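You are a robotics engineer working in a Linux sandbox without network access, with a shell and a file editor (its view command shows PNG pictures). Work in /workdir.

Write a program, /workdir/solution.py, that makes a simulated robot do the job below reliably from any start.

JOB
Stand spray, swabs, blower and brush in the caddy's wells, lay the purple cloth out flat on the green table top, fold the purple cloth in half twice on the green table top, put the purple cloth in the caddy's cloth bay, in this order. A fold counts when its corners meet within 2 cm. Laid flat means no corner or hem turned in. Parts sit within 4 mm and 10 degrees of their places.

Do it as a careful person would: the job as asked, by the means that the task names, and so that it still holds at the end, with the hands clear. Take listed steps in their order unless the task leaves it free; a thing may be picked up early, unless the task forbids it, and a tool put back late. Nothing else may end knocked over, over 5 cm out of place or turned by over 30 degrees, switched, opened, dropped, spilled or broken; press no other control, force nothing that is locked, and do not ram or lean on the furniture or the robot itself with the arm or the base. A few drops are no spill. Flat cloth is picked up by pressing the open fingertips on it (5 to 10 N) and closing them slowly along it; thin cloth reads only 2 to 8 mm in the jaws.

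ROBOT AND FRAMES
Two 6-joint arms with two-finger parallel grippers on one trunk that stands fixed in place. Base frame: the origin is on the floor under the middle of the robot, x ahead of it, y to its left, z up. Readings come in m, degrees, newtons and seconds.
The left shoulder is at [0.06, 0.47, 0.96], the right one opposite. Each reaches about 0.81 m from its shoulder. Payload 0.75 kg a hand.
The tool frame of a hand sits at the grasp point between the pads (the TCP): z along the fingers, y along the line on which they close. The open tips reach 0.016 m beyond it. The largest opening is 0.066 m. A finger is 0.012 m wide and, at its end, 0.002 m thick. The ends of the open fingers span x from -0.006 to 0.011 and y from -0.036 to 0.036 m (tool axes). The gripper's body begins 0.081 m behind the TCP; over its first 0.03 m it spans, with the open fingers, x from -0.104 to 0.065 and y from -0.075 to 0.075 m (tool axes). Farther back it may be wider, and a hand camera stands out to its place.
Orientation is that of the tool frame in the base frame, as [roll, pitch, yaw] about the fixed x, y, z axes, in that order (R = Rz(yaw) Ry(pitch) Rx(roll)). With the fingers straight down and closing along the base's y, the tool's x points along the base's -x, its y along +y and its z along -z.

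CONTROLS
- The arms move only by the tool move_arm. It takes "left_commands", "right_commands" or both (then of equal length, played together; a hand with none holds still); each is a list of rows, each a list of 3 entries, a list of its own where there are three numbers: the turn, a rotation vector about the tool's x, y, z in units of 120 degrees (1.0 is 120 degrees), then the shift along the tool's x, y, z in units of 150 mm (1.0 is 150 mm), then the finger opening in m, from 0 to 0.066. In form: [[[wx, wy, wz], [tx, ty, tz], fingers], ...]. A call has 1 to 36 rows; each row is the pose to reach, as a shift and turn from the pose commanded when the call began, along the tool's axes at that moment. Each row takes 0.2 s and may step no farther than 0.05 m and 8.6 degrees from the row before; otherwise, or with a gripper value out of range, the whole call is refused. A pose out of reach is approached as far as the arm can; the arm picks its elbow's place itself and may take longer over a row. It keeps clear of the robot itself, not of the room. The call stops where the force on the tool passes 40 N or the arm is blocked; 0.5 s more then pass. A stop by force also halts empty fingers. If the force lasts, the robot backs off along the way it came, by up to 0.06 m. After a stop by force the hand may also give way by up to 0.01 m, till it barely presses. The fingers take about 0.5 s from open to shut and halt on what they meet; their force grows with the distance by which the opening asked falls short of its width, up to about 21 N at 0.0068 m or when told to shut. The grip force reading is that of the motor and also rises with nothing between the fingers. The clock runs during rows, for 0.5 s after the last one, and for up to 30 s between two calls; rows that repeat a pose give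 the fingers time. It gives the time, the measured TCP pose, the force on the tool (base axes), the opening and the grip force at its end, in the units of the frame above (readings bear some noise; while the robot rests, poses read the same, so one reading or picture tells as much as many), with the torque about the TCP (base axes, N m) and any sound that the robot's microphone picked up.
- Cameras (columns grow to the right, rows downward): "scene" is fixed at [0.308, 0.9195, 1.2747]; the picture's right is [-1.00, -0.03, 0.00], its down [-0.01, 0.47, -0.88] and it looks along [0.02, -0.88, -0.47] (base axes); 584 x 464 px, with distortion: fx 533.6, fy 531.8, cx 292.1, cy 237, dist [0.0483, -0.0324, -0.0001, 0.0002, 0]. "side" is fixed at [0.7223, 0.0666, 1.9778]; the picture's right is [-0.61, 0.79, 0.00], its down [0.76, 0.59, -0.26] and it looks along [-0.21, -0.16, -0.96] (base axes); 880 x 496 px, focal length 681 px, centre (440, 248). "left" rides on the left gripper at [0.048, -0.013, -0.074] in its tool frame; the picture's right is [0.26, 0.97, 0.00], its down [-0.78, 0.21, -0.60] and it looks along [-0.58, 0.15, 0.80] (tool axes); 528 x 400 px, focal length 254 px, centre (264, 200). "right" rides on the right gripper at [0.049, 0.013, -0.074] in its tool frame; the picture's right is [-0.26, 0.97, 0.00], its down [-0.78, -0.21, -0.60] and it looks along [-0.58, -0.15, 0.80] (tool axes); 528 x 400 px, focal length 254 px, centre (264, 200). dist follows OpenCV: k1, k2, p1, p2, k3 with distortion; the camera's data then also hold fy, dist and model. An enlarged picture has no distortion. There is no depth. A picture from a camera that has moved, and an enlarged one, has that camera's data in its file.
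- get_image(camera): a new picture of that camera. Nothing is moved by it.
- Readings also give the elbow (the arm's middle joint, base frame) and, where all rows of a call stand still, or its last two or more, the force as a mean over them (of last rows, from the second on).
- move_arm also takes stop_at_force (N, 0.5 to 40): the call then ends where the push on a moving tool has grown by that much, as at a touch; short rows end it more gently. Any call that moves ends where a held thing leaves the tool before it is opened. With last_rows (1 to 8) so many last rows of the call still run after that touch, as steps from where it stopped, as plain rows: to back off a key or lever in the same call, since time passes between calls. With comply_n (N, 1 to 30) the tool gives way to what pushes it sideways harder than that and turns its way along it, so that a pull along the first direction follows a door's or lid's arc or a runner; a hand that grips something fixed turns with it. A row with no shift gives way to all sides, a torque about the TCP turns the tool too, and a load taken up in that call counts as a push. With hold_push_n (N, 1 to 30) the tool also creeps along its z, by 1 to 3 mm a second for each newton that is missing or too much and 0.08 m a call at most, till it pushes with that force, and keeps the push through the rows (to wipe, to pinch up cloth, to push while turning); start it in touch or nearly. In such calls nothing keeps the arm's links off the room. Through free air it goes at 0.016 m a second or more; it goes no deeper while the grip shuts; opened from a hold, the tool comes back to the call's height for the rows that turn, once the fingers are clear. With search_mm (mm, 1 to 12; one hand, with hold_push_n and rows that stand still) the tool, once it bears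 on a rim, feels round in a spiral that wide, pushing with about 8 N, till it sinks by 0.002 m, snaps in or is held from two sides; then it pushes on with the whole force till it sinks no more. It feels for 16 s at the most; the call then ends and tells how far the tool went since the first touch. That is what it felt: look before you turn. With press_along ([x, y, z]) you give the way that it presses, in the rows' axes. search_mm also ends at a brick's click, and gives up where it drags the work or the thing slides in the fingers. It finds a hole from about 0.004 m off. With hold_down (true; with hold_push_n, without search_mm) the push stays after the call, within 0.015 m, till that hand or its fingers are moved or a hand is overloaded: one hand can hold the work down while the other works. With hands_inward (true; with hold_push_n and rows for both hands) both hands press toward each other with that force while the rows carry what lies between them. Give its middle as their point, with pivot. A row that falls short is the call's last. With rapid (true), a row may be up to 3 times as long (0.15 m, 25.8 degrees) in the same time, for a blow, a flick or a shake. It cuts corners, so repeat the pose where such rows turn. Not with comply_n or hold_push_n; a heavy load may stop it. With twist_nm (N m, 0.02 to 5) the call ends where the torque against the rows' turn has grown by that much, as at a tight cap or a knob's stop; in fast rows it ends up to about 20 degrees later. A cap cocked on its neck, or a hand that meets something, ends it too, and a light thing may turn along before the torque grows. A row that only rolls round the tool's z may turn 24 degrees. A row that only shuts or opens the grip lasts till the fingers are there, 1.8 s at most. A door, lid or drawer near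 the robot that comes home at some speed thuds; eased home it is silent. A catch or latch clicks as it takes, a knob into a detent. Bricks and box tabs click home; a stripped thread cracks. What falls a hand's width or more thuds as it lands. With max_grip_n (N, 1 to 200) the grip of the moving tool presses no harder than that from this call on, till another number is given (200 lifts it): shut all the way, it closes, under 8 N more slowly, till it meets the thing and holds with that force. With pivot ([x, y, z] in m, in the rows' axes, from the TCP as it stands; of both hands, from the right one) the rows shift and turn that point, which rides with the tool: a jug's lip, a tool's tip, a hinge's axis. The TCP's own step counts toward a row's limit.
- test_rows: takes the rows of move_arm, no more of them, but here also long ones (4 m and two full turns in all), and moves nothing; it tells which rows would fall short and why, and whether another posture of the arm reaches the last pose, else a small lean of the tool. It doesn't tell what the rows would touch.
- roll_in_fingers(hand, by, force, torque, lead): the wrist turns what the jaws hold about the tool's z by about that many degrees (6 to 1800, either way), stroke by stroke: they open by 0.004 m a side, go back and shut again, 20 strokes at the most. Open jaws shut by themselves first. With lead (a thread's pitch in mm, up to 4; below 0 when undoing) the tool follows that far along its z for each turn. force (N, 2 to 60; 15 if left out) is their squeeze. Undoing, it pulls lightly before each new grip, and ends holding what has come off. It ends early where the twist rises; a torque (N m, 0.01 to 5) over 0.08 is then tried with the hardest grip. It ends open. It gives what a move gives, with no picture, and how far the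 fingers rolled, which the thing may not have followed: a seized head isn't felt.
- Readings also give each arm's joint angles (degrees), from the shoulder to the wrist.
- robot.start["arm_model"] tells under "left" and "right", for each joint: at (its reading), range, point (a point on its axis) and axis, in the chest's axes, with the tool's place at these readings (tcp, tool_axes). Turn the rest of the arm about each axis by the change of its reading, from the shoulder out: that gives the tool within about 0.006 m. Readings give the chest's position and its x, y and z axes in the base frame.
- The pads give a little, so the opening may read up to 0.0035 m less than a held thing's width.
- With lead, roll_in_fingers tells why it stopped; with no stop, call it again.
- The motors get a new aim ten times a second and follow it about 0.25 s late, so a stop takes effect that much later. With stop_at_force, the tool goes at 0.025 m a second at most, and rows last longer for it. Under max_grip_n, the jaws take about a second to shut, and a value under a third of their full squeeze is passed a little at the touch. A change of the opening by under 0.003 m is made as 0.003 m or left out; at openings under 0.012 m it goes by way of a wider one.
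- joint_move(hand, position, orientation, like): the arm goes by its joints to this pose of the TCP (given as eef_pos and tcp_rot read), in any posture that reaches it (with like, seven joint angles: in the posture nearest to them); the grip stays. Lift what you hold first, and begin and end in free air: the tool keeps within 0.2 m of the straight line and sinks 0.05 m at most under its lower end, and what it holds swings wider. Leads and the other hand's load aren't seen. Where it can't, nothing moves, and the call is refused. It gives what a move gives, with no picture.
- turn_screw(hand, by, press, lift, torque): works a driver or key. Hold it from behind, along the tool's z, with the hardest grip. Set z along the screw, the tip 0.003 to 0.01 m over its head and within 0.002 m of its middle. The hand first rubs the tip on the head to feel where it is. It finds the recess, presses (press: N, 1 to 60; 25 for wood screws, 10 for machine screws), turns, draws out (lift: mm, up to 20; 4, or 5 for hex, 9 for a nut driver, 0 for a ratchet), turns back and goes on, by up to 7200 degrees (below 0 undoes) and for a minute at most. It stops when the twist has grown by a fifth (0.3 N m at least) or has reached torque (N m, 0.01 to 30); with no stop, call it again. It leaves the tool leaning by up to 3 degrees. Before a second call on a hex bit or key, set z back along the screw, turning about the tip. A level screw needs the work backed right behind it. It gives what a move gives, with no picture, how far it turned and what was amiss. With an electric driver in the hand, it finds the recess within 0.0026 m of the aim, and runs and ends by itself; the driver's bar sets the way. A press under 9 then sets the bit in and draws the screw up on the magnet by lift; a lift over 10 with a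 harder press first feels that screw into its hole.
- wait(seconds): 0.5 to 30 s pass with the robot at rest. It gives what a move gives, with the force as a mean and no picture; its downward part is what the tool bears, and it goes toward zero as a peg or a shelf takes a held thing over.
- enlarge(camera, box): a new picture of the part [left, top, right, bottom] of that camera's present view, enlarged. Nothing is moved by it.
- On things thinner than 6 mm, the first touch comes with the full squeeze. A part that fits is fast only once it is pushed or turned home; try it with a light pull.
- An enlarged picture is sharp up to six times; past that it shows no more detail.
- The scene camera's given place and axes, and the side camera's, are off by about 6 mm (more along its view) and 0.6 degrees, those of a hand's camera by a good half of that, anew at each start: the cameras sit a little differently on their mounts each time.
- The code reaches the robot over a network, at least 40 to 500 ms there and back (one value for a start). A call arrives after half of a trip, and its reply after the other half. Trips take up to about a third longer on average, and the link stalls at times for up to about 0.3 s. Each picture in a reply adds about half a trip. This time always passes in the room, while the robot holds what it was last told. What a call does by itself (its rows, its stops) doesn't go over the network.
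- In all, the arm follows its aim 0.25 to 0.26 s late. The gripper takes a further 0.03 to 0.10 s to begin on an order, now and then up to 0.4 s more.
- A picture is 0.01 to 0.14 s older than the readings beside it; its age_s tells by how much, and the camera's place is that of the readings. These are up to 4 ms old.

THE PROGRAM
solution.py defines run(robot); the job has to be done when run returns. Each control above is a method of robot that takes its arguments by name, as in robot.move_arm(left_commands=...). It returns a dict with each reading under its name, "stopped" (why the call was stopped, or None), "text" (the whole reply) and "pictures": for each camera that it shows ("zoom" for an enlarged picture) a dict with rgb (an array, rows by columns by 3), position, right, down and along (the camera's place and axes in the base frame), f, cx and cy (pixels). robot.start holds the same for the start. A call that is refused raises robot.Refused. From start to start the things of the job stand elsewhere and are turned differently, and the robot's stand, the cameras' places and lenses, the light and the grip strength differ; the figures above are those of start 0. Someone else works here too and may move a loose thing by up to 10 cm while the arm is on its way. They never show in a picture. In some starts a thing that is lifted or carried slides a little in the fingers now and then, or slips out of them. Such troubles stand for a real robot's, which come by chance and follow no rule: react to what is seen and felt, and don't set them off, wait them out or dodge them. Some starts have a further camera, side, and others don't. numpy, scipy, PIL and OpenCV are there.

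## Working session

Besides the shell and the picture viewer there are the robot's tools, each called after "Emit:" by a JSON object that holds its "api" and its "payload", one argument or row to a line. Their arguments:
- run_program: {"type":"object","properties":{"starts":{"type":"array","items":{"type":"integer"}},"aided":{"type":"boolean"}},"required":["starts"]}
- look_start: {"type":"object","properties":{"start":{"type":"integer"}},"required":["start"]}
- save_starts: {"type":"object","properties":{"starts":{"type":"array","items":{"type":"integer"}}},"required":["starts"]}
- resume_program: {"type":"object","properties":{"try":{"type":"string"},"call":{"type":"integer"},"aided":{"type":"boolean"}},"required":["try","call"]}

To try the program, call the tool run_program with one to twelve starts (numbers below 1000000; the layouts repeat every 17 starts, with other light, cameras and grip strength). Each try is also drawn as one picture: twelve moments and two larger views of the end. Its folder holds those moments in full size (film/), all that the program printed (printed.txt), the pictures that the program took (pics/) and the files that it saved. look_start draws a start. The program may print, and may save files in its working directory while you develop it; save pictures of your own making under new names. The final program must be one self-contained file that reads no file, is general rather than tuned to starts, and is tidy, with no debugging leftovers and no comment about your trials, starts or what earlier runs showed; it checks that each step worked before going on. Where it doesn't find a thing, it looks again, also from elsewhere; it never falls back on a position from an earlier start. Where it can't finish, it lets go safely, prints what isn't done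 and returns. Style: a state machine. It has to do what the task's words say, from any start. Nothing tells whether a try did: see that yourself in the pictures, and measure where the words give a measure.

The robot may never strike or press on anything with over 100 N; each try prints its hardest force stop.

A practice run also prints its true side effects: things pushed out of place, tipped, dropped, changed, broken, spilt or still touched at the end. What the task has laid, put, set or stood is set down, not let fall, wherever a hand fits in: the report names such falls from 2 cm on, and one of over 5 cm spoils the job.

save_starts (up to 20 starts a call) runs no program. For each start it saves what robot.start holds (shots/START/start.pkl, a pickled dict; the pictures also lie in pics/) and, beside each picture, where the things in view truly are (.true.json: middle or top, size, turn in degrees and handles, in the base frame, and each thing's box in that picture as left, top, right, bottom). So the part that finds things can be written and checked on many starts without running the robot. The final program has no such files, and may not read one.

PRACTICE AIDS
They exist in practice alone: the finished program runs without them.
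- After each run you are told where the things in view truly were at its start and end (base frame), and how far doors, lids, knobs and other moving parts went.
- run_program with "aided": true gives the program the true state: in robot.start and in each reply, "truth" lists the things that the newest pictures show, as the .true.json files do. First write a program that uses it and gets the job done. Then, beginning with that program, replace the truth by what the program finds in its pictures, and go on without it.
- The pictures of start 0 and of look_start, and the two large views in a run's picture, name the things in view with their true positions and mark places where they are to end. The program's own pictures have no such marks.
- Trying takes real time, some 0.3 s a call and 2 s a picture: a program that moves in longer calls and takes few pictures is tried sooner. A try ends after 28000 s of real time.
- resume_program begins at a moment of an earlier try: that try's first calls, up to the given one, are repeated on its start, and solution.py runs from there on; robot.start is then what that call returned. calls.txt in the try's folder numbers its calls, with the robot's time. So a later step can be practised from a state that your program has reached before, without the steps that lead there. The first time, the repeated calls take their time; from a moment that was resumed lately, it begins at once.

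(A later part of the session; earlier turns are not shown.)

```bash
cd /workdir && cat src/h_fold.py src/z_job.py
```

```text
# ------------------------------------------------------------------ folding the cloth

class Folder:
    """Folds the cloth: lifts it by its middle line, so that the halves hang alike, and draws it onto the table."""

    BITE = 0.04         # how far within an edge the inner fingertip starts
    INSET = 0.016       # how far from its ends an edge is taken
    AROUND = 0.05       # the opening with which an edge is taken
    HIGH = 0.17         # how high the hands hold a hanging half
    DESCENT = ((0.18, 0.16), (0.15, 0.125), (0.1, 0.08), (0.04, 0.035), (0.0, 0.014))   # way left, and height

    def __init__(self, spreader):
        self.spreader, self.hands, self.site, self.arms = spreader, spreader.hands, spreader.site, spreader.arms

    # ---- where to take hold

    def grips(self, places, gap, turning=0, tilt=0):
        """For each hand a pose on the table, with the jaws across the line between the places; or None."""
        line, choices = heading(places[1] - places[0]), []
        for hand, place in zip(HANDS, places):
            wrists = {yaw: wrap(yaw - self.arms[hand].bearing(place)) for yaw in (line, line + 180)}
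            options = [((wrist / 300) ** 2 + (lean / 60) ** 2, turn(at(np.radians(tilt) * direction(line), 0)) @ hand_axes(yaw, lean))
                       for yaw, wrist in wrists.items() if max(abs(wrist), abs(wrist + turning)) < 145
                       for lean in self.hands.LEANS]
            choices.append([(cost, tip_pose(at(place, TABLE_Z), R)) for cost, R in options
                            if self.hands.can_press(hand, [place], R, gap)])
            if not choices[-1]:
                return None
        return self.best_pair(choices)

    def best_pair(self, choices):
        """Of each hand's choices of (cost, pose), the cheapest two that keep the hands apart; or None."""
        pairs = sorted(itertools.product(*choices), key=lambda pair: pair[0][0] + pair[1][0])
        return next(((a, b) for (_, a), (_, b) in pairs
                     if self.hands.apart(a, b) and self.hands.apart(a, b.shifted(0.04 * UP))), None)

    @staticmethod
    def across(sheet, side, insets):
        """Two places on the line from the middle of a side to the middle of the opposite one."""
        a, b = sheet.on_side(side), sheet.on_side(side + 2)
        return np.array([a + insets[0] * unit(b - a), b + insets[1] * unit(a - b)])

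    def first_grips(self, sheet, shift=0):
        for side in sheet.side_facing(direction(100)), sheet.side_facing(direction(190)):
            places = self.across(sheet, side, (0.016, 0.016)) + shift
            poses = self.grips(places, self.hands.GAP, wrap(-heading(places[1] - places[0])))
            if poses:
                return poses
        return None

    def around(self, hand, point, inward, layers):
        """Poses with one fingertip on the table beyond a point of an edge, and the other on the layers."""
        place = point + (self.BITE - self.AROUND / 2) * inward
        tilt = turn((0.001 + 0.00075 * layers) / self.AROUND * np.cross(at(inward, 0), UP))
        for yaw, lean in itertools.product(heading(inward) + np.array([90, -90]), self.hands.LEANS):
            R, wrist = tilt @ hand_axes(yaw, lean), wrap(yaw - self.arms[hand].bearing(place))
            if abs(wrist) < 145 and self.hands.can_press(hand, [place], R, self.AROUND):
                # For the way to the bay the hands lean apart already, as they must there.
                leaning = R[:2, 2] @ direction(heading(inward) + 90) - (layers > 2) * (0.6 if hand == "right" else -0.3)
                yield (wrist / 300) ** 2 + 4 * leaning ** 2, tip_pose(at(place, TABLE_Z), R)

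    def edge_grips(self, sheet, shift=0):
        """For each hand a pose around the near edge of the folded cloth, by its corners; or None."""
        side = sheet.side_facing(direction(180))
        a, b = self.across_edge(sheet, side) + shift
        layers = 2 if sheet.sides.max() > 0.75 * CLOTH_SIDE else 4
        return self.best_pair([list(self.around(hand, point, direction(heading(b - a) + 90), layers))
                               for hand, point in zip(HANDS, (a, b))])

    def across_edge(self, sheet, side):
        share = self.INSET / sheet.sides[side]
        return np.array([sheet.on_side(side, share), sheet.on_side(side, 1 - share)])

    def slide_for(self, sheet, grips):
        """The slide that brings the grips within reach; it takes the cloth over the table's edge only if it must."""
        spreader = self.spreader
        for overhang, gap in itertools.product((-0.01, 0.01, 0.025, 0.045), (0.026, 0.016, 0.04)):
            x = max(spreader.edge - overhang, Site.STAND_X + 0.03) - sheet.outline[:, 0].min()
            beside = sheet.outline[:, 0] + x > self.site.caddy.pose.p[0] - Caddy.HALF[0] - 0.015
            by = np.array([x, spreader.wall - gap - sheet.outline[beside, 1].max()])
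            if all(grips(sheet, by + slack) for slack in ((0, 0), (0.004, -0.004), (0, 0.003))):
                return by
        raise Trouble("the hands cannot both get to the cloth")

    def within_reach(self, sheet, grips):
        """The poses in which to take hold, after sliding the cloth nearer if need be."""
        for _ in range(3):
            poses = grips(sheet)
            if poses:
                return sheet, poses
            by = self.slide_for(sheet, grips)
            ahead = min(0.4 * ((sheet.outline - sheet.middle) @ unit(by)).max(), 0.06)
            self.hands.drag(sheet.middle + ahead * unit(by), by)
            cloth = self.hands.scan(flat=True)
            was, sheet = sheet, sheet.moved_onto(cloth, by, self.spreader.edge)
            DEV.show("   nearer", by, "misfit %.4f" % sheet.misfit); DEV.sheet(self.site, Sheet(cloth))  # DEV
            if sheet.misfit > 0.008:
                break
            if cloth.outline[:, 0].min() > self.spreader.edge and abs(cloth.area / was.area - 1) < 0.03:
                sheet = Sheet(cloth)
        raise Trouble("the cloth could not be slid within reach")

    # ---- drawing it down

    def carry(self, marks, most=45):
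        """Takes what both hands hold through marks of (the left hand's place, the heading of their line, height)."""
        a, b = (self.arms[hand].pose.tip[:2] for hand in HANDS)
        axes, span = [steeper(self.arms[hand].pose.R, most) for hand in HANDS], norm(b - a) + 0.004
        marks = [(a, heading(b - a), 0.08), (a, heading(b - a), marks[0][2])] + marks
        way = [self.hands.both_aloft([at(place + aside * direction(line), TABLE_Z + height) for aside in (0, span)],
                                     [spin(line - heading(b - a)) @ R for R in axes]) for place, line, height in marks]
        DEV.way(self, way)  # DEV
        self.hands.together(way[:2])
        DEV.snap("up", "scene"); DEV.show("   widths", [a.width for a in self.arms.values()])  # DEV
        self.hands.together(way[2:3], rest=8)
        self.hands.together(way[3:], step=0.02)
        DEV.snap("down", "scene")  # DEV
        self.hands.release(*HANDS)

    # ---- the steps

    def fold_once(self, sheet):
        """Leaves a strip that runs away from the robot, its closed edge toward the caddy."""
        hands = self.hands
        hands.pinch_ridge(self.within_reach(sheet, self.first_grips)[1], hands.GAP, within=0.001)
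        a, b = (self.arms[hand].pose.tip[:2] for hand in HANDS)
        goal = np.array([max(self.spreader.edge, Site.STAND_X + 0.07) + 0.04, self.spreader.lane])
        start, line = goal - (0, self.DESCENT[0][0]), heading(b - a)
        self.carry([(a + share * (start - a), line * (1 - share), self.HIGH) for share in (0.25, 0.5, 0.75, 1)]
                   + [(goal - (0, left), 0, height) for left, height in self.DESCENT], most=10)
        hands.middle = goal + (0.14, -0.06)

    def far_corner(self, guess, along):
        """The strip's open corner, as the right hand sees it from over the strip."""
        cloth = Footprint([self.site.look("right")], guess - 0.01 * along, 0.07)
        DEV.foot("corner", cloth, self.site); DEV.save("view", cloth.views[0].rgb)  # DEV
        if not cloth.found:
            return guess
        (a, p), (b, q) = (Sheet.hem(cloth, heading(along) - aside) for aside in (0, 90))
        return np.linalg.solve([a, b], [p, q])

    def fold_again(self, sheet):
        """Lifts the strip's near end, draws the far end within reach and lays the one on the other."""
        hands = self.hands
        sheet, poses = self.within_reach(sheet, self.edge_grips)
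        side = sheet.side_facing(direction(180))
        start, along = sheet.on_side(side + 1, 0), unit(sheet.on_side(side + 2) - sheet.on_side(side))
        half = sheet.sides[(side + 1) % 4] / 2
        hands.pinch_ridge(poses, self.AROUND)
        aside = [pose.tip[:2] - start - (self.BITE - self.AROUND / 2) * along for pose in poses]
        axes, radius = [arm.pose.R for arm in self.arms.values()], half - self.BITE

        def over(corner, ahead, height):
            return hands.both_aloft([at(corner + offset + ahead * along, TABLE_Z + height) for offset in aside], axes)

        way = [over(start, 0.015, 0.05), over(start, -0.01, 0.11), over(start, -0.03, radius), over(start, 0.02, radius)]
        DEV.way(self, way)  # DEV
        hands.together(way)
        goal = self.far_corner(start + (half + 0.02) * along, along)
        DEV.snap("up", "scene"); DEV.show("   corner", goal, goal - start, [a.width for a in self.arms.values()])  # DEV
        arc = [over(goal, radius * share - half, radius * rise) for share, rise in ((0.4, 0.8), (0.7, 0.52), (0.9, 0.25))]
        end = over(goal, -self.BITE, 0.012)
        DEV.way(self, arc + [end])  # DEV
        hands.together(arc[:2])
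        for arm in self.arms.values():
            arm.aim = arm.read
        hands.together([arc[2], end])
        DEV.snap("down", "scene"); DEV.show("   placed", *[((a.pose.tip - p.tip) * 1e3).round(1) for a, p in zip(self.arms.values(), end)])  # DEV
        self.site.rig.set_fingers(dict.fromkeys(HANDS, 0.02), rows=2)
        DEV.snap("open", "scene")  # DEV
        self.site.rig.follow({hand: poses for hand, *poses in zip(HANDS, over(goal, -0.01, 0.03), over(goal, -0.01, 0.09))}, 0.02)
        hands.middle = goal - half / 2 * along + np.mean(aside, 0)
        for offset in aside[::-1]:
            hands.smooth(goal + offset - 0.056 * along, along)
            DEV.snap("smoothed", "scene")  # DEV

    def stow(self, sheet):
        """Takes the folded cloth by its closed edge, sets its open edge down in the bay and lays it back from there."""
        hands = self.hands
        hands.pinch_ridge(self.within_reach(sheet, self.edge_grips)[1], self.AROUND)
        caddy, aside = self.site.caddy, Caddy.BAY[1] + hands.span() / 2
        way = [(caddy.pose.point([x, aside, 0])[:2], np.degrees(caddy.place[2]) - 90, height)
               for x, height in ((0.055, 0.2), (0.057, 0.11), (0.03, 0.09), (-0.002, 0.065), (-0.025, 0.04), (-0.036, 0.022))]
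        self.carry(way)
        hands.middle = caddy.pose.point([*Caddy.BAY, 0])[:2]

    def fetch(self, cloth):
        """Takes the cloth out of the bay again and puts it on the table."""
        place = cloth.inside(self.site.caddy.pose.point([*Caddy.BAY, 0])[:2], 0.025)
        poses = (tip_pose(at(place, TABLE_Z + Caddy.FLOOR_Z), hand_axes(yaw, lean))
                 for lean in self.hands.LEANS for yaw in (-45, -70, -20))
        pose = next((pose for pose in poses if self.site.allows("left", pose.shifted(-0.013 * UP), pose.shifted(0.04 * UP))
                     and self.hands.clear(pose.shifted(0.008 * UP), self.hands.GAP)), None)
        if pose is None:
            raise GiveUp("the cloth cannot be taken out of the caddy")
        self.site.use("left")
        self.hands.pinch("left", pose, direction(180))
        self.hands.rise(0.1, "left")
        self.spreader.put_down()
# ------------------------------------------------------------------ the job

class Job:
    """The state machine. Each state is a method that returns the next state, or None at the end."""

    def __init__(self, robot):
        self.site = Site(Rig(robot))
        self.stocker = Stocker(self.site)
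        self.hands = ClothHands(self.site)
        self.spreader = Spreader(self.hands)
        self.folder = Folder(self.spreader)
        self.name = self.near = None    # the thing that is being put away, and where it was last
        self.cloth = self.sheet = None  # the cloth as it was last seen
        self.folds = 0                  # how many folds were begun since it lay flat
        self.stowed = False
        self.visits = collections.Counter()

    def count(self, what, limit):
        """Gives up when the same thing has been tried too often."""
        self.visits[what] += 1
        if self.visits[what] > limit:
            raise GiveUp(f"too many tries to {what}")

    def run(self, state):
        while state:
            DEV.state(self, state)  # DEV
            try:
                state = state()
            except GiveUp as reason:
                print("giving up:", reason)
                state = self.give_up
            except (Trouble, ArithmeticError, LookupError, ValueError) as trouble:
                print("trouble:", trouble)
                None if isinstance(trouble, Trouble) else DEV.show(_tb.format_exc())  # DEV
                state = self.recover

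    def survey(self):
        self.site.survey()
        self.stocker.take_stock()
        return self.next_thing

    def next_thing(self):
        self.name = next((name for name in SHAPES if name not in self.stocker.seated), None)
        if self.name is None:
            return self.finish if self.stowed else self.inspect
        self.near = None
        return self.pick if self.name in self.site.things else self.seek

    def seek(self):
        self.count(f"find the {self.name}", 8)
        self.stocker.seek(self.name, self.near)
        return self.pick

    def pick(self):
        self.count(f"pick up the {self.name}", 9)
        thing = self.site.things[self.name]
        self.near = thing.along(0.04)
        hand, grasp = self.stocker.plan_pick(thing)
        DEV.show("   grasp", hand, "yaw %.0f lean %.0f" % (lean_and_yaw(grasp.R)[1], np.degrees(norm(lean_and_yaw(grasp.R)[0]))))  # DEV
        return self.seat if self.stocker.pick(hand, self.name, grasp) else self.seek

    def seat(self):
        stocker = self.stocker
        for _ in range(2):
            goal = stocker.fit_to_seat(stocker.hand, stocker.held)
            if goal is None:
                break
            stocker.carry(goal)
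            if stocker.seat():
                stocker.let_go()
                return self.check_seat
        return self.set_aside

    def check_seat(self):
        stocker, well = self.stocker, self.site.caddy.well(self.name)
        if stocker.is_seated(self.name, self.site.look("left")) or stocker.is_seated(self.name, stocker.glance(well)):
            stocker.seated.append(self.name)
            return self.next_thing
        self.near = well
        return self.seek

    def set_aside(self):
        """Puts the held thing down where it can be taken with a better grasp."""
        stocker = self.stocker
        near = self.site.arms[stocker.hand].pose.p
        goal = (stocker.fit_to_stand(stocker.hand, stocker.held, near)
                or stocker.fit_to_lay(stocker.hand, stocker.held, near))
        if goal is None:
            raise GiveUp(f"there is no place to put the {self.name} down")
        self.near = goal.p
        stocker.set_down(goal)
        return self.seek

    def recover(self):
        """After a stop or a loss: goes on from what the hand now holds."""
        self.count("recover", 25)
        stocker = self.stocker
        if self.site.table is None:
            return self.survey
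        if self.name is None:
            self.spreader.put_down()
            return self.check_wells if self.stowed else self.inspect
        if stocker.hand and self.site.arms[stocker.hand].width > 0.003:
            stocker.feel_and_see()
            stocker.lift(0.06)
            return self.seat
        if stocker.hand:
            self.near = self.site.arms[stocker.hand].pose.p
            stocker.hand = stocker.held = None
        for hand, arm in self.site.arms.items():
            if arm.pose.tip[2] < Site.SAFE_Z - 0.02:
                self.site.rig.go(hand, arm.drawn_in(stocker.backed_off(self.site.rig.aimed(hand), 0.12)), step=0.025)
        thing = self.site.things.get(self.name)
        if thing and norm((thing.foot - self.site.caddy.well(self.name))[:2]) < 0.01:
            return self.check_seat
        return self.seek

    def inspect(self):
        """Looks at the cloth, and goes on from the shape that it has."""
        self.count("get the cloth into shape", 45)
        self.cloth = self.hands.scan(flat=self.folds > 0)
        self.sheet = Sheet(self.cloth)
        DEV.sheet(self.site, self.sheet)  # DEV
        if self.site.caddy.beyond_bay(self.cloth.middle[None])[0] < 0:
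            return self.check_bay
        while self.folds and not self.sheet.folded(self.folds):
            self.folds -= 1
        if self.folds:
            return self.fold if self.folds == 1 else self.stow
        if self.spreader.rough_corners(self.sheet):
            return self.smooth
        return self.fold if self.sheet.flat else self.spread

    def spread(self):
        self.spreader.open_out(self.cloth)
        return self.inspect

    def smooth(self):
        self.spreader.smooth(self.cloth, self.sheet)
        return self.inspect

    def fold(self):
        self.folds += 1
        (self.folder.fold_once if self.folds == 1 else self.folder.fold_again)(self.sheet)
        return self.inspect

    def stow(self):
        self.folder.stow(self.sheet)
        return self.check_bay

    def check_bay(self):
        self.count("put the cloth in the bay", 6)
        self.cloth = self.hands.scan(flat=True, hand="left", z=CLOTH_Z + Caddy.FLOOR_Z)
        self.stocker.follow_caddy(self.cloth.views[0])
        self.sheet = Sheet(self.cloth)
        beyond = self.site.caddy.beyond_bay(self.cloth.outline)
        DEV.sheet(self.site, self.sheet); DEV.show("   beyond bay %.4f" % beyond.max(), self.site.caddy.place)  # DEV
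        if beyond.min() > 0:
            return self.inspect
        self.stowed = self.folds == 2 and beyond.max() < 0.004 and self.sheet.folded(2)
        return self.check_wells if self.stowed else self.fetch

    def fetch(self):
        self.folds = 0
        self.folder.fetch(self.cloth)
        return self.inspect

    def check_wells(self):
        """Makes sure that the work with the cloth has left the four things in their wells."""
        stocker, doubtful = self.stocker, list(self.stocker.seated)
        for aside in (0, 35, -35):
            view = doubtful and stocker.glance(self.site.caddy.pose.point([0, Caddy.WELL_Y, 0]), (aside, 0))
            doubtful = [name for name in doubtful if view and not stocker.is_seated(name, view)]
        for name in doubtful:
            stocker.seated.remove(name)
            del self.site.things[name]
        return self.next_thing

    def finish(self):
        for hand in HANDS:
            self.site.park(hand)
        return None

    def give_up(self):
        """Lets go safely and tells what is not done."""
        for step in self.set_aside if self.stocker.hand else self.spreader.put_down, self.finish:
                step()
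        undone = [f"the {name} is not in its well" for name in SHAPES if name not in self.stocker.seated]
        undone += ["the cloth is not folded twice"] * (self.folds < 2) + ["the cloth is not in its bay"] * (not self.stowed)
        print("not done:", "; ".join(undone) or "the last check")
        return None


def run(robot):
    job = Job(robot)
    job.run(job.survey)
```

```bash
cd /workdir && cat src/g_spread.py src/e_clothsight.py
```

```text
# ------------------------------------------------------------------ laying the cloth out flat

class Spreader:
    """Opens the cloth: hangs it from two corners and draws it onto the table over the near edge."""

    def __init__(self, hands):
        self.hands, self.site, self.arms = hands, hands.site, hands.arms
        self.smoothed = []      # the corners that were smoothed since the cloth was laid: (place, what it lacked)
        self.tried = []         # the pairs of places at which the cloth could not be lifted
        self.shifts = 0         # how often it was slid since it was lifted

    @property
    def edge(self):
        return max(self.site.table.low[0], Site.STAND_X) + 0.007

    @property
    def brink(self):
        """The x at which the cloth hangs before it is drawn onto the table."""
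        return max(self.edge - 0.06, Site.STAND_X + 0.022)

    @property
    def wall(self):
        """The y at which the caddy begins."""
        return self.site.caddy.pose.point(np.r_[Caddy.HALF, 0] * [[1, -1, 0], [-1, -1, 0]])[:, 1].min()

    @property
    def lane(self):
        """The y along which the left hand draws the cloth, past the caddy."""
        return self.wall - 0.046

    def choose_pairs(self, cloth):
        """Pairs of corners for the left and the right hand, the likeliest ends of one hem first.

        Best, the cloth lies to the right of the way from one to the other: it is then laid with the same face up.
        Of a cloth that was laid before, the left hem is taken: what the hands spoilt then comes to hang free.
        """
        ways = (160, 55), (-160, -55), (55, -55), (90, -90), (125, -125)
        pairs = [(cloth.extreme(a, 0.03), cloth.extreme(b, 0.03)) for a, b in ways]
        if cloth.area < 0.3 * CLOTH_SIDE ** 2:
            left, right = cloth.extreme(80, 0.06), cloth.extreme(-110, 0.075)
            far = cloth.between(left, right)
            pairs = [(far, right), (left, far)][::1 if far.quality > 0.1 else -1] + [(left, right)] + pairs
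        pairs = [(left, right) for left, right in pairs if norm(left.tip - right.tip) > 0.1]
        return sorted(pairs, key=lambda pair: sum(norm(pair[0].tip - a) + norm(pair[1].tip - b) < 0.04 for a, b in self.tried))

    def plan_pinches(self, left, right):
        """For each hand a pose to take its corner in, and how it turns to bring the hem in line; or None."""
        line, choices = unit(right.tip - left.tip), []
        for hand, corner in zip(HANDS, (left, right)):
            hem = max((side * hem for hem in corner.hems for side in (-1, 1)), key=lambda hem: hem @ line)
            way = heading(hem if corner.quality > 0.3 else line)
            by = wrap(-90 - way)
            options = itertools.islice(self.hands.pinches(hand, corner, way, 45), 24)
            turns = ((cost, pose, self.turn_for(hand, pose, by)) for cost, pose in options)
            choices.append([option for option in turns if option[2] is not None])
        pairs = sorted(itertools.product(*choices), key=lambda pair: pair[0][0] + pair[1][0])
        return next(((a[1:], b[1:]) for a, b in pairs[:150] if self.hands.apart(a[1].shifted(0.04 * UP), b[1])), None)

    def turn_for(self, hand, pose, by):
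        """The turn of about `by` that the wrist can make on the way to where the cloth is laid, or None."""
        arm, yaw = self.arms[hand], lean_and_yaw(pose.R)[1]
        yaw = arm.bearing(pose.tip) + wrap(yaw - arm.bearing(pose.tip))
        end = np.clip(yaw + by, *((-84, -40) if hand == "left" else (-110, 130)))
        return end - yaw if abs(end - yaw - by) < 50 else None

    def shift_for(self, cloth, corners):
        """A slide that keeps the cloth on the free table and lets the hands take two of its corners, or None."""
        shifts = np.stack(np.meshgrid(*[np.arange(-0.4, 0.4, 0.02)] * 2), -1).reshape(-1, 2)
        points = cloth.outline[::10] + shifts[:, None]
        front = self.site.caddy.pose.p[0] - Caddy.HALF[0]
        shifts = shifts[(points[..., 0].min(1) > max(self.edge, Site.STAND_X + 0.03) + 0.006)
                        & ((points - (front, self.wall)).min(2).max(1) < -0.015)]

        def strain(by):
            reaches = [norm(corner.tip + by - arm.shoulder[:2]) for corner, arm in zip(corners, self.arms.values())]
            return 0.05 * norm(by) + 10 * norm(np.maximum(np.subtract(reaches, (0.58, 0.66)), 0)) ** 2

        def works(by):
            return self.plan_pinches(*[Corner(corner.tip + by, corner.inward, corner.quality) for corner in corners])

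        first = next(filter(works, sorted(shifts, key=strain)[:16]), None)
        if first is None:
            return None
        by = np.mean([by for by in shifts if norm(by - first) < 0.045 and works(by)], axis=0)
        return by if norm(by) > 0.012 else None

    def shift(self, cloth, by):
        """Slides the whole cloth, by a spot ahead of its middle."""
        DEV.show("   shift", by)  # DEV
        self.shifts += 1
        ahead = 0.55 * ((cloth.outline - cloth.middle) @ unit(by)).max()
        self.hands.drag(cloth.inside(cloth.middle + ahead * unit(by), 0.025), by)

    def hang(self, corners, plan):
        """Lifts the cloth by two corners and stretches it. Returns the hands' axes and their distance."""
        hands = self.hands
        hands.make_way()
        for hand, corner, (pose, _) in zip(HANDS, corners, plan):
            hands.pinch(hand, pose, corner.inward)
        a, b = (self.arms[hand].pose.tip[:2] for hand in HANDS)
        goal, by, way = np.array([self.edge + 0.1, self.lane]), wrap(-90 - heading(b - a)), []
        for share, height in ((0.05, 0.1), (0.3, 0.2), (0.65, 0.29), (1, 0.34)):
            tip = at(a + share * (goal - a), TABLE_Z + height)
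            line = at(direction(heading(b - a) + share * by), 0) * min(norm(b - a), 0.26)
            axes = [spin(share * own) @ steeper(pose.R, 45 - 25 * share) for pose, own in plan]
            way.append(hands.both_aloft((tip, tip + line), axes))
        hands.together(way)
        return axes, hands.stretch() - 0.004

    def lay(self, axes, span, overturned):
        """Draws the hanging cloth onto the table, away from the robot; the table's edge opens what is curled under."""
        hands, edge, brink = self.hands, self.edge, self.brink
        if brink < edge:
            way, far = [(brink, 0.34), (brink, 0.2), (brink, 0.06), (edge + 0.02, 0.04), (edge + 0.1, 0.03)], edge + 0.3
        else:
            way = [(brink + x, height) for x, height in ((0, 0.34), (0, 0.3), (0.05, 0.22), (0.13, 0.13), (0.22, 0.05))]
            far = brink + 0.29

        def places(x):
            return [np.array([x, self.lane - aside]) for aside in (0, span)]

        for x in np.arange(far, way[-1][0], -0.012):
            level = [hands.level_like(hand, [place, place + (0.02, 0)], R) for hand, place, R in zip(HANDS, places(x), axes)]
            if all(R is not None for R in level):
                end = [tip_pose(at(place, TABLE_Z + 0.012), R) for place, R in zip(places(x), level)]
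                if hands.apart(*end):
                    break
        else:
            x, overturned = way[-1][0] + 0.04, True
            end = hands.both_aloft([at(place, TABLE_Z + 0.016) for place in places(x)], axes)
        DEV.snap("hang", "scene")  # DEV
        hands.together([hands.both_aloft([at(place, TABLE_Z + height) for place in places(mark)], axes)
                        for mark, height in way] + [[pose.shifted(0.012 * UP) for pose in end], end])
        DEV.snap("laid"); DEV.show("   laid", overturned, "short %.3f" % (far - x), "t", DEV.time)  # DEV
        hands.middle = np.mean(places(x - 0.1), 0)
        for hand in () if overturned else HANDS[::-1]:
            hands.unpinch(hand)
        hands.release("right")
        self.draw_on(places(x - 0.02), np.array([far - x, 0]))

    def draw_on(self, places, rest):
        """Takes the left hand off the hem between two places; if it was too short, the right draws the cloth on."""
        hands, pose = self.hands, None
        for share in (0.5, 0.65, 0.8, 1) if norm(rest) > 0.01 else ():
            place = places[0] + share * (places[1] - places[0])
            poses = (tip_pose(at(place, TABLE_Z), R) for yaw in (0, 15, 30, 50)
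                     for R in hands.levels("right", [place, place + rest], yaw))
            pose = next((pose for pose in poses if all(hands.apart(self.arms["left"].pose.shifted(a * UP), pose.shifted(b * UP))
                                                       for a, b in ((0, 0), (0, 0.1), (0.06, 0)))), None)
            if pose:
                hands.touch("right", pose, hands.GAP, 3)
                break
        hands.release("left")
        if pose:
            hands.slide("right", rest)
            hands.middle = hands.middle + rest

    def open_out(self, cloth):
        """One step toward an open cloth: slides it within reach, or hangs and lays it."""
        over = self.edge + 0.004 - cloth.outline[:, 0].min()
        if over > 0 and self.shifts < 5:
            hangs = np.ptp(cloth.outline[cloth.outline[:, 0] < self.edge + 0.004, 1])
            self.shift(cloth, np.array([min(over + 0.03 + 0.3 * hangs, 0.12), 0]))
            return
        pairs = self.choose_pairs(cloth)
        for may_shift in self.shifts < 3, self.shifts < 6:
            for left, right in pairs:
                plan = self.plan_pinches(left, right)
                DEV.show("   pair", DEV.which(self.site, left), DEV.which(self.site, right), plan is not None)  # DEV
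                if plan:
                    self.tried.append((left.tip, right.tip))
                    self.shifts = 0
                    overturned = (cloth.middle - left.tip) @ direction(heading(right.tip - left.tip) + 90) > 0
                    self.lay(*self.hang((left, right), plan), overturned)
                    self.tried, self.smoothed = [], []
                    return
                by = self.shift_for(cloth, (left, right)) if may_shift else None
                if by is not None:
                    self.shift(cloth, by)
                    return
        self.shifts = 0
        self.shift(cloth, np.array([self.edge + 0.15, self.lane - 0.13]) - cloth.middle)

    def rough_corners(self, sheet):
        """The corners that are turned in or stand up, and that smoothing has not yet failed to help."""
        rough = []
        for k, tip in enumerate(sheet.corners if sheet.open else []):
            before = [lack for way, lack in self.smoothed if way @ unit(tip - sheet.middle) > 0.8]
            helped = not before or len(before) < 3 and sheet.lacks[k] < before[-1] - 0.004
            if helped and (sheet.lacks[k] > Sheet.ROUND or sheet.raised[k] > 0.005):
                rough.append(k)
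        return rough

    def smooth(self, cloth, sheet):
        """Sweeps the rough corners outward, from behind where their tips lie if they are turned in."""
        done, corners = False, self.rough_corners(sheet)
        for k in corners:
            out, first = unit(sheet.corners[k] - sheet.middle), max(2 * sheet.lacks[k] + 0.018, 0.045)
            if self.hands.smooth(sheet.corners[k] - first * out, out):
                DEV.show("   smoothed", k, "%.3f" % first)  # DEV
                if first > 0.062:
                    self.hands.smooth(sheet.corners[k] - 0.048 * out, out)
                self.smoothed.append((out, sheet.lacks[k]))
                done = True
        if not done and sheet.outline[:, 1].max() > self.wall - 0.09:
            self.shift(cloth, np.array([0, self.wall - 0.11 - sheet.outline[:, 1].max()]))
        elif not done:
            self.smoothed += [(unit(sheet.corners[k] - sheet.middle), 0.0) for k in corners]

    def put_down(self):
        """Lets go of the cloth, wherever the hands are; a hand that holds it aloft first lays it on the table."""
        hands = self.hands
        aloft = [hand for hand, arm in self.arms.items()
                 if hands.holds(hand) and (arm.pose.tip[2] > TABLE_Z + 0.06 or arm.pose.tip[0] < self.edge + 0.08)]
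        for hand, arm in self.arms.items():
            arm.aim = arm.read
            if hand not in aloft[-1:] and (arm.opening < 0.02 or arm.pose.tip[2] < TABLE_Z + 0.1):
                hands.release(hand)
        if hands.span() < 0.3:
            hands.part()
        for hand in aloft[-1:]:
            pose, y = self.arms[hand].pose, self.lane - (0.05 if hand == "left" else 0.15)
            self.site.use(hand)
            way = ((pose.tip, 0.34), ((self.edge + 0.06, y), 0.34), ((self.edge + 0.16, y), 0.12), ((self.edge + 0.22, y), 0.025))
            self.site.move(hand, *[hands.aloft(hand, at(place, TABLE_Z + height), steeper(pose.R, 10)) for place, height in way])
            hands.release(hand)
            hands.middle = np.array([self.edge + 0.15, y])
# ------------------------------------------------------------------ seeing the cloth

CLOTH_Z = TABLE_Z + 0.002
CLOTH_SIDE = 0.31


def purpleness(view):
    """Near 1 on the cloth, 0 off it, passing through one half at its edge."""
    r, g, b, _ = shares(view.rgb * (view.balance / view.balance.mean()), 0.6)
    near = ndimage.binary_dilation(ndimage.binary_opening((b - g > 0.05) & (r - g > 0.015)), iterations=4)
    return np.clip(0.5 + ((r + b) / 2 - g - 0.01) / 0.08, 0, 1) * near


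class Corner:
    """A point of the cloth's outline that sticks out."""

    def __init__(self, tip, inward, quality):
        self.tip, self.inward, self.quality = tip, inward, quality

    @property
    def hems(self):
        return [direction(heading(self.inward) + side) for side in (-45, 45)]


class Footprint:
    """Where the cloth lies: the part of a level plane that no view shows bare."""

    def __init__(self, views, middle, half, cell=0.001, z=CLOTH_Z):
        self.views, self.cell, self.origin, self.z = views, cell, np.asarray(middle)[:2] - half, z
        steps = np.arange(int(2 * half / cell)) * cell
        grid = np.stack(np.broadcast_arrays(self.origin[0] + steps[None], self.origin[1] + steps[:, None], z), -1)
        self.layers = np.array([view.sample(purpleness(view), grid) for view in views])
        self.seen = np.array([view.sample(~view.hidden, grid) > 0.99 for view in views])
        self.pictures = [view.sample(view.rgb, grid) for view in views]
        self.known = self.seen.any(0)
        level = np.where(self.seen, self.layers, 1).min(0) * self.known
        labels, count = ndimage.label(ndimage.binary_closing(level > 0.5, iterations=2))
        sizes = np.bincount(labels.ravel())[1:]
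        self.mask = ndimage.binary_fill_holes(labels == 1 + sizes.argmax()) if count else labels > 0
        self.area = self.mask.sum() * cell ** 2
        self.found = self.area > 3e-4
        if self.found:
            contour = max(cv2.findContours(np.uint8(self.mask), cv2.RETR_EXTERNAL, cv2.CHAIN_APPROX_NONE)[0], key=len)
            self.outline = self.evenly(self.origin + contour[:, 0] * cell)
            self.middle = self.origin + np.array(ndimage.center_of_mass(self.mask))[::-1] * cell

    def registered_views(self):
        """The views, each shifted by the few millimetres that make it agree with the others on a flat outline."""
        widths, seen = self.margins
        shared = seen.all(0)
        if shared.mean() < 0.5:
            return self.views
        views = []
        for view, own in zip(self.views, widths[:, shared] - widths[:, shared].mean(0)):
            shift = least_squares(lambda d: self.normals[shared] @ d - own, [0, 0], loss="cauchy", f_scale=0.001).x
            views.append(view.placed(view.pose.shifted(at(-np.clip(shift, -0.005, 0.005), 0))))
        return views

    @staticmethod
    def evenly(points):
        """The closed line again, counter-clockwise, with a point every millimetre."""
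        points = ndimage.gaussian_filter1d(points, 1.0, axis=0, mode="wrap")
        if cv2.contourArea(np.float32(points), True) < 0:
            points = points[::-1]
        points = np.r_[points, points[:1]]
        length = np.r_[0, np.cumsum(np.linalg.norm(np.diff(points, axis=0), axis=1))]
        marks = np.arange(0, length[-1], 0.001)
        return np.c_[np.interp(marks, length, points[:, 0]), np.interp(marks, length, points[:, 1])]

    def read(self, image, points):
        cells = (np.asarray(points, float) - self.origin) / self.cell
        return ndimage.map_coordinates(np.asarray(image, np.float32), [cells[..., 1], cells[..., 0]], order=1)

    @property
    def unseen(self):
        """The points of the outline beyond which nothing was seen."""
        return self.outline[self.read(ndimage.binary_erosion(self.known, iterations=3), self.outline) < 0.5]

    def normals(self):
        along = np.roll(self.outline, -5, 0) - np.roll(self.outline, 5, 0)
        return np.c_[along[:, 1], -along[:, 0]] / np.maximum(np.linalg.norm(along, axis=1, keepdims=True), 1e-9)

    def rim(self, by):
        """Points, a centimetre apart, that lie so far outside the outline."""
        return self.outline[::10] + by * self.normals[::10]

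    def margins(self):
        """For each view and each point of the outline: how far out the cloth shows, and whether that was seen."""
        strips = self.outline[:, None] + np.arange(-0.003, 0.015, 0.001)[:, None] * self.normals[:, None]
        return (np.array([self.read(layer, strips).sum(1) * 0.001 for layer in self.layers]),
                np.array([self.read(seen, strips).min(1) > 0.5 for seen in self.seen]))

    def blur(self):
        """For each point of the outline, how far the views disagree on it. They agree only at the table's level."""
        widths, seen = self.margins
        spread = np.where(seen, widths, 0).max(0) - np.where(seen, widths, 1).min(0)
        return ndimage.median_filter(np.maximum(spread, 0), 9, mode="wrap")

    def inside(self, point, depth):
        """The place nearest to a point that lies so deep within the outline, or as deep as any."""
        depths = ndimage.distance_transform_edt(self.mask) * self.cell
        places = self.origin + np.argwhere(depths >= min(depth, 0.8 * depths.max()))[:, ::-1] * self.cell
        return places[np.linalg.norm(places - point, axis=1).argmin()]

    def index(self, point):
        return int(np.linalg.norm(self.outline - point, axis=1).argmin())

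    def extreme(self, facing, within=0.02):
        """The point that sticks out farthest toward a heading, or a likely true corner near it."""
        i = int((self.outline @ direction(facing)).argmax())
        tip = self.outline[i]
        near = [corner for corner in self.corners if norm(corner.tip - tip) < (within if corner.quality > 0.1 else 0.02)]
        blunt = Corner(tip, unit(self.outline.take([i - 30, i + 30], 0, mode="wrap").mean(0) - tip), 0.0)
        return max(near, key=lambda corner: corner.quality - 5 * norm(corner.tip - tip), default=blunt)

    def between(self, a, b):
        """The likeliest true corner to the left of the way from one corner to another."""
        aside = heading(b.tip - a.tip) + 90
        likely = (corner for corner in self.corners
                  if corner.quality > 0.1 and (corner.tip - a.tip) @ direction(aside) > 0.03 and norm(corner.tip - b.tip) > 0.1)
        return next(likely, None) or self.extreme(aside)

    def corners(self, leg=22):
        """The points that stick out, the likeliest true corner first."""
        line, count = self.outline, len(self.outline)
        before, after = line - np.roll(line, 12, 0), np.roll(line, -12, 0) - line
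        bend = np.arctan2(before[:, 0] * after[:, 1] - before[:, 1] * after[:, 0], (before * after).sum(1))
        peaks = np.nonzero((bend > 0.7) & (bend == ndimage.maximum_filter1d(bend, 21, mode="wrap")))[0]
        corners = []
        for i in peaks:
            sides, crooked = [], 0.0
            for sign in (-1, 1):
                points = line[(i + sign * np.arange(4, leg + 1)) % count]
                way = np.linalg.svd(points - points.mean(0))[2][0]
                way *= np.sign(way @ (points[-1] - points[0]))
                crooked = max(crooked, np.std((points - points.mean(0)) @ [way[1], -way[0]]))
                sides.append((points.mean(0), way))
            (p, a), (q, b) = sides
            angle = np.degrees(np.arccos(np.clip(a @ b, -1, 1)))
            if not 30 < angle < 140:
                continue
            tip = p + a * np.linalg.solve(np.c_[a, -b], q - p)[0]
            blunt = max(np.linalg.norm(line - tip, axis=1).min() - 0.002, 0)
            faults = [(angle - 90) / 12, blunt / 0.002, crooked / 0.0012,
                      self.raised(tip, a, b) / 0.004, self.uneven(tip, a, b) / 0.08]
            corners.append(Corner(tip, unit(a + b), np.exp(-0.5 * norm(faults) ** 2)))
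        return sorted(corners, key=lambda c: -c.quality)

    def raised(self, tip, a, b):
        """How much the views disagree about a corner's two edges: they agree only at the table's level."""
        worst = 0.0
        for along, other in ((a, b), (b, a)):
            out = -unit(other - along * (other @ along))
            strip = tip + np.arange(0.002, 0.02, 0.002)[:, None, None] * along + np.arange(-0.003, 0.015, 0.001)[:, None] * out
            widths = [self.read(layer, strip).sum(1).mean() * 0.001
                      for layer, seen in zip(self.layers, self.seen) if self.read(seen, strip).min() > 0.5]
            if widths:
                worst = max(worst, np.ptp(widths))
        return worst

    def uneven(self, tip, a, b):
        """How much the shade varies within a corner; a single flat layer is evenly lit."""
        u, v = np.meshgrid(*[np.arange(0.004, 0.024, 0.001)] * 2)
        patch = tip + u[..., None] * a + v[..., None] * b
        shades = [self.read(cv2.GaussianBlur(picture[..., 1], (0, 0), 1.0), patch)
                  for picture, seen in zip(self.pictures, self.seen) if self.read(seen, patch).min() > 0.5]
        return float(np.median([s.std() / (s.mean() + 5) for s in shades])) if shades else 0.1


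class Sheet:
    """The four-sided shape of cloth that lies open or folded. Its corners run counter-clockwise."""

    ROUND = 0.0105      # how much a corner may lack without being turned in

    def __init__(self, cloth):
        angle = cv2.minAreaRect(np.float32(cloth.outline))[2]
        lines = [self.hem(cloth, angle + 90 * k) for k in range(4)]
        self.corners = np.array([np.linalg.solve([a[0], b[0]], [a[1], b[1]]) for a, b in zip(lines[-1:] + lines, lines)])
        self.sides = np.linalg.norm(np.roll(self.corners, -1, 0) - self.corners, axis=1)
        self.area, self.fill = cloth.area, cloth.area / cv2.contourArea(np.float32(self.corners))
        self.outline, self.normals = cloth.outline, cloth.normals
        # how much is missing at each corner, and how far it stands up
        self.lacks = np.array([((cloth.outline - tip) @ unit(self.middle - tip)).min() for tip in self.corners])
        self.raised = np.array([np.sort(cloth.blur.take(cloth.index(tip) + np.arange(-25, 26), mode="wrap"))[-18]
                                for tip in self.corners])

    @staticmethod
    def hem(cloth, facing):
        """The straight side that faces about this way: its outward normal, and its offset along that."""
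        points = cloth.outline[cloth.normals @ direction(facing) > 0.8]
        if len(points) < 20:
            return direction(facing), (cloth.outline @ direction(facing)).max()
        normals = direction(facing + np.arange(-12, 12.1, 0.5)).T
        offsets = normals @ points.T
        marks = offsets.max(1)[:, None] - np.arange(0, 0.03, 0.001)
        beyond = offsets[:, None] - marks[..., None]
        support = np.exp(-0.5 * (beyond / 0.002) ** 2).sum(2) - (beyond > 0.005).sum(2)
        i, j = np.unravel_index(support.argmax(), support.shape)
        return normals[i], marks[i, j] + np.mean(beyond[i, j][abs(beyond[i, j]) < 0.004])

    @property
    def middle(self):
        return self.corners.mean(0)

    @property
    def open(self):
        """Whether it is spread to about its full size, though corners may be turned in."""
        return self.sides.min() > 0.9 * CLOTH_SIDE and self.fill > 0.92 and self.lacks.max() < 0.055

    @property
    def flat(self):
        return self.sides.min() > 0.95 * CLOTH_SIDE and self.area > 0.965 * CLOTH_SIDE ** 2 and self.lacks.max() < self.ROUND

    def folded(self, times):
        """Whether it has the size of the cloth folded in half so often; layers that don't meet make it larger."""
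        sizes = np.sort([self.sides[::2].mean(), self.sides[1::2].mean()])
        excess = sizes - CLOTH_SIDE * np.array([0.5, 1 / times])
        return self.fill > 0.9 and excess.min() > -0.025 and excess.max() < 0.025

    def side_facing(self, way):
        """The number of the side that faces most this way. Side k runs from corner k to the next."""
        return int(np.argmax([unit(self.on_side(k) - self.middle) @ way for k in range(4)]))

    def on_side(self, k, share=0.5):
        return self.corners[k % 4] + share * (self.corners[(k + 1) % 4] - self.corners[k % 4])

    def moved_onto(self, cloth, by, edge):
        """The same shape after a slide of about `by`, fitted to as much of it as lies beyond the table's edge."""
        def placed(x, points):
            return self.middle + by + x[:2] + (points - self.middle) @ spin(x[2] * 200)[:2, :2].T

        keep = np.nonzero(self.outline[:, 0] + by[0] > edge + 0.03)[0][::4]
        depth = (ndimage.distance_transform_edt(cloth.mask) - ndimage.distance_transform_edt(~cloth.mask)) * cloth.cell
        x = np.zeros(3)
        for scale in (0.01, 0.002):
            x = least_squares(lambda x: cloth.read(depth, placed(x, self.outline[keep])), x, loss="cauchy",
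                              f_scale=scale, diff_step=None, jac="3-point", x_scale=0.01).x
        other = copy.copy(self)
        other.corners, other.outline = placed(x, self.corners), placed(x, self.outline)
        other.misfit = np.percentile(abs(cloth.read(depth, other.outline[keep])), 85)
        return other
```

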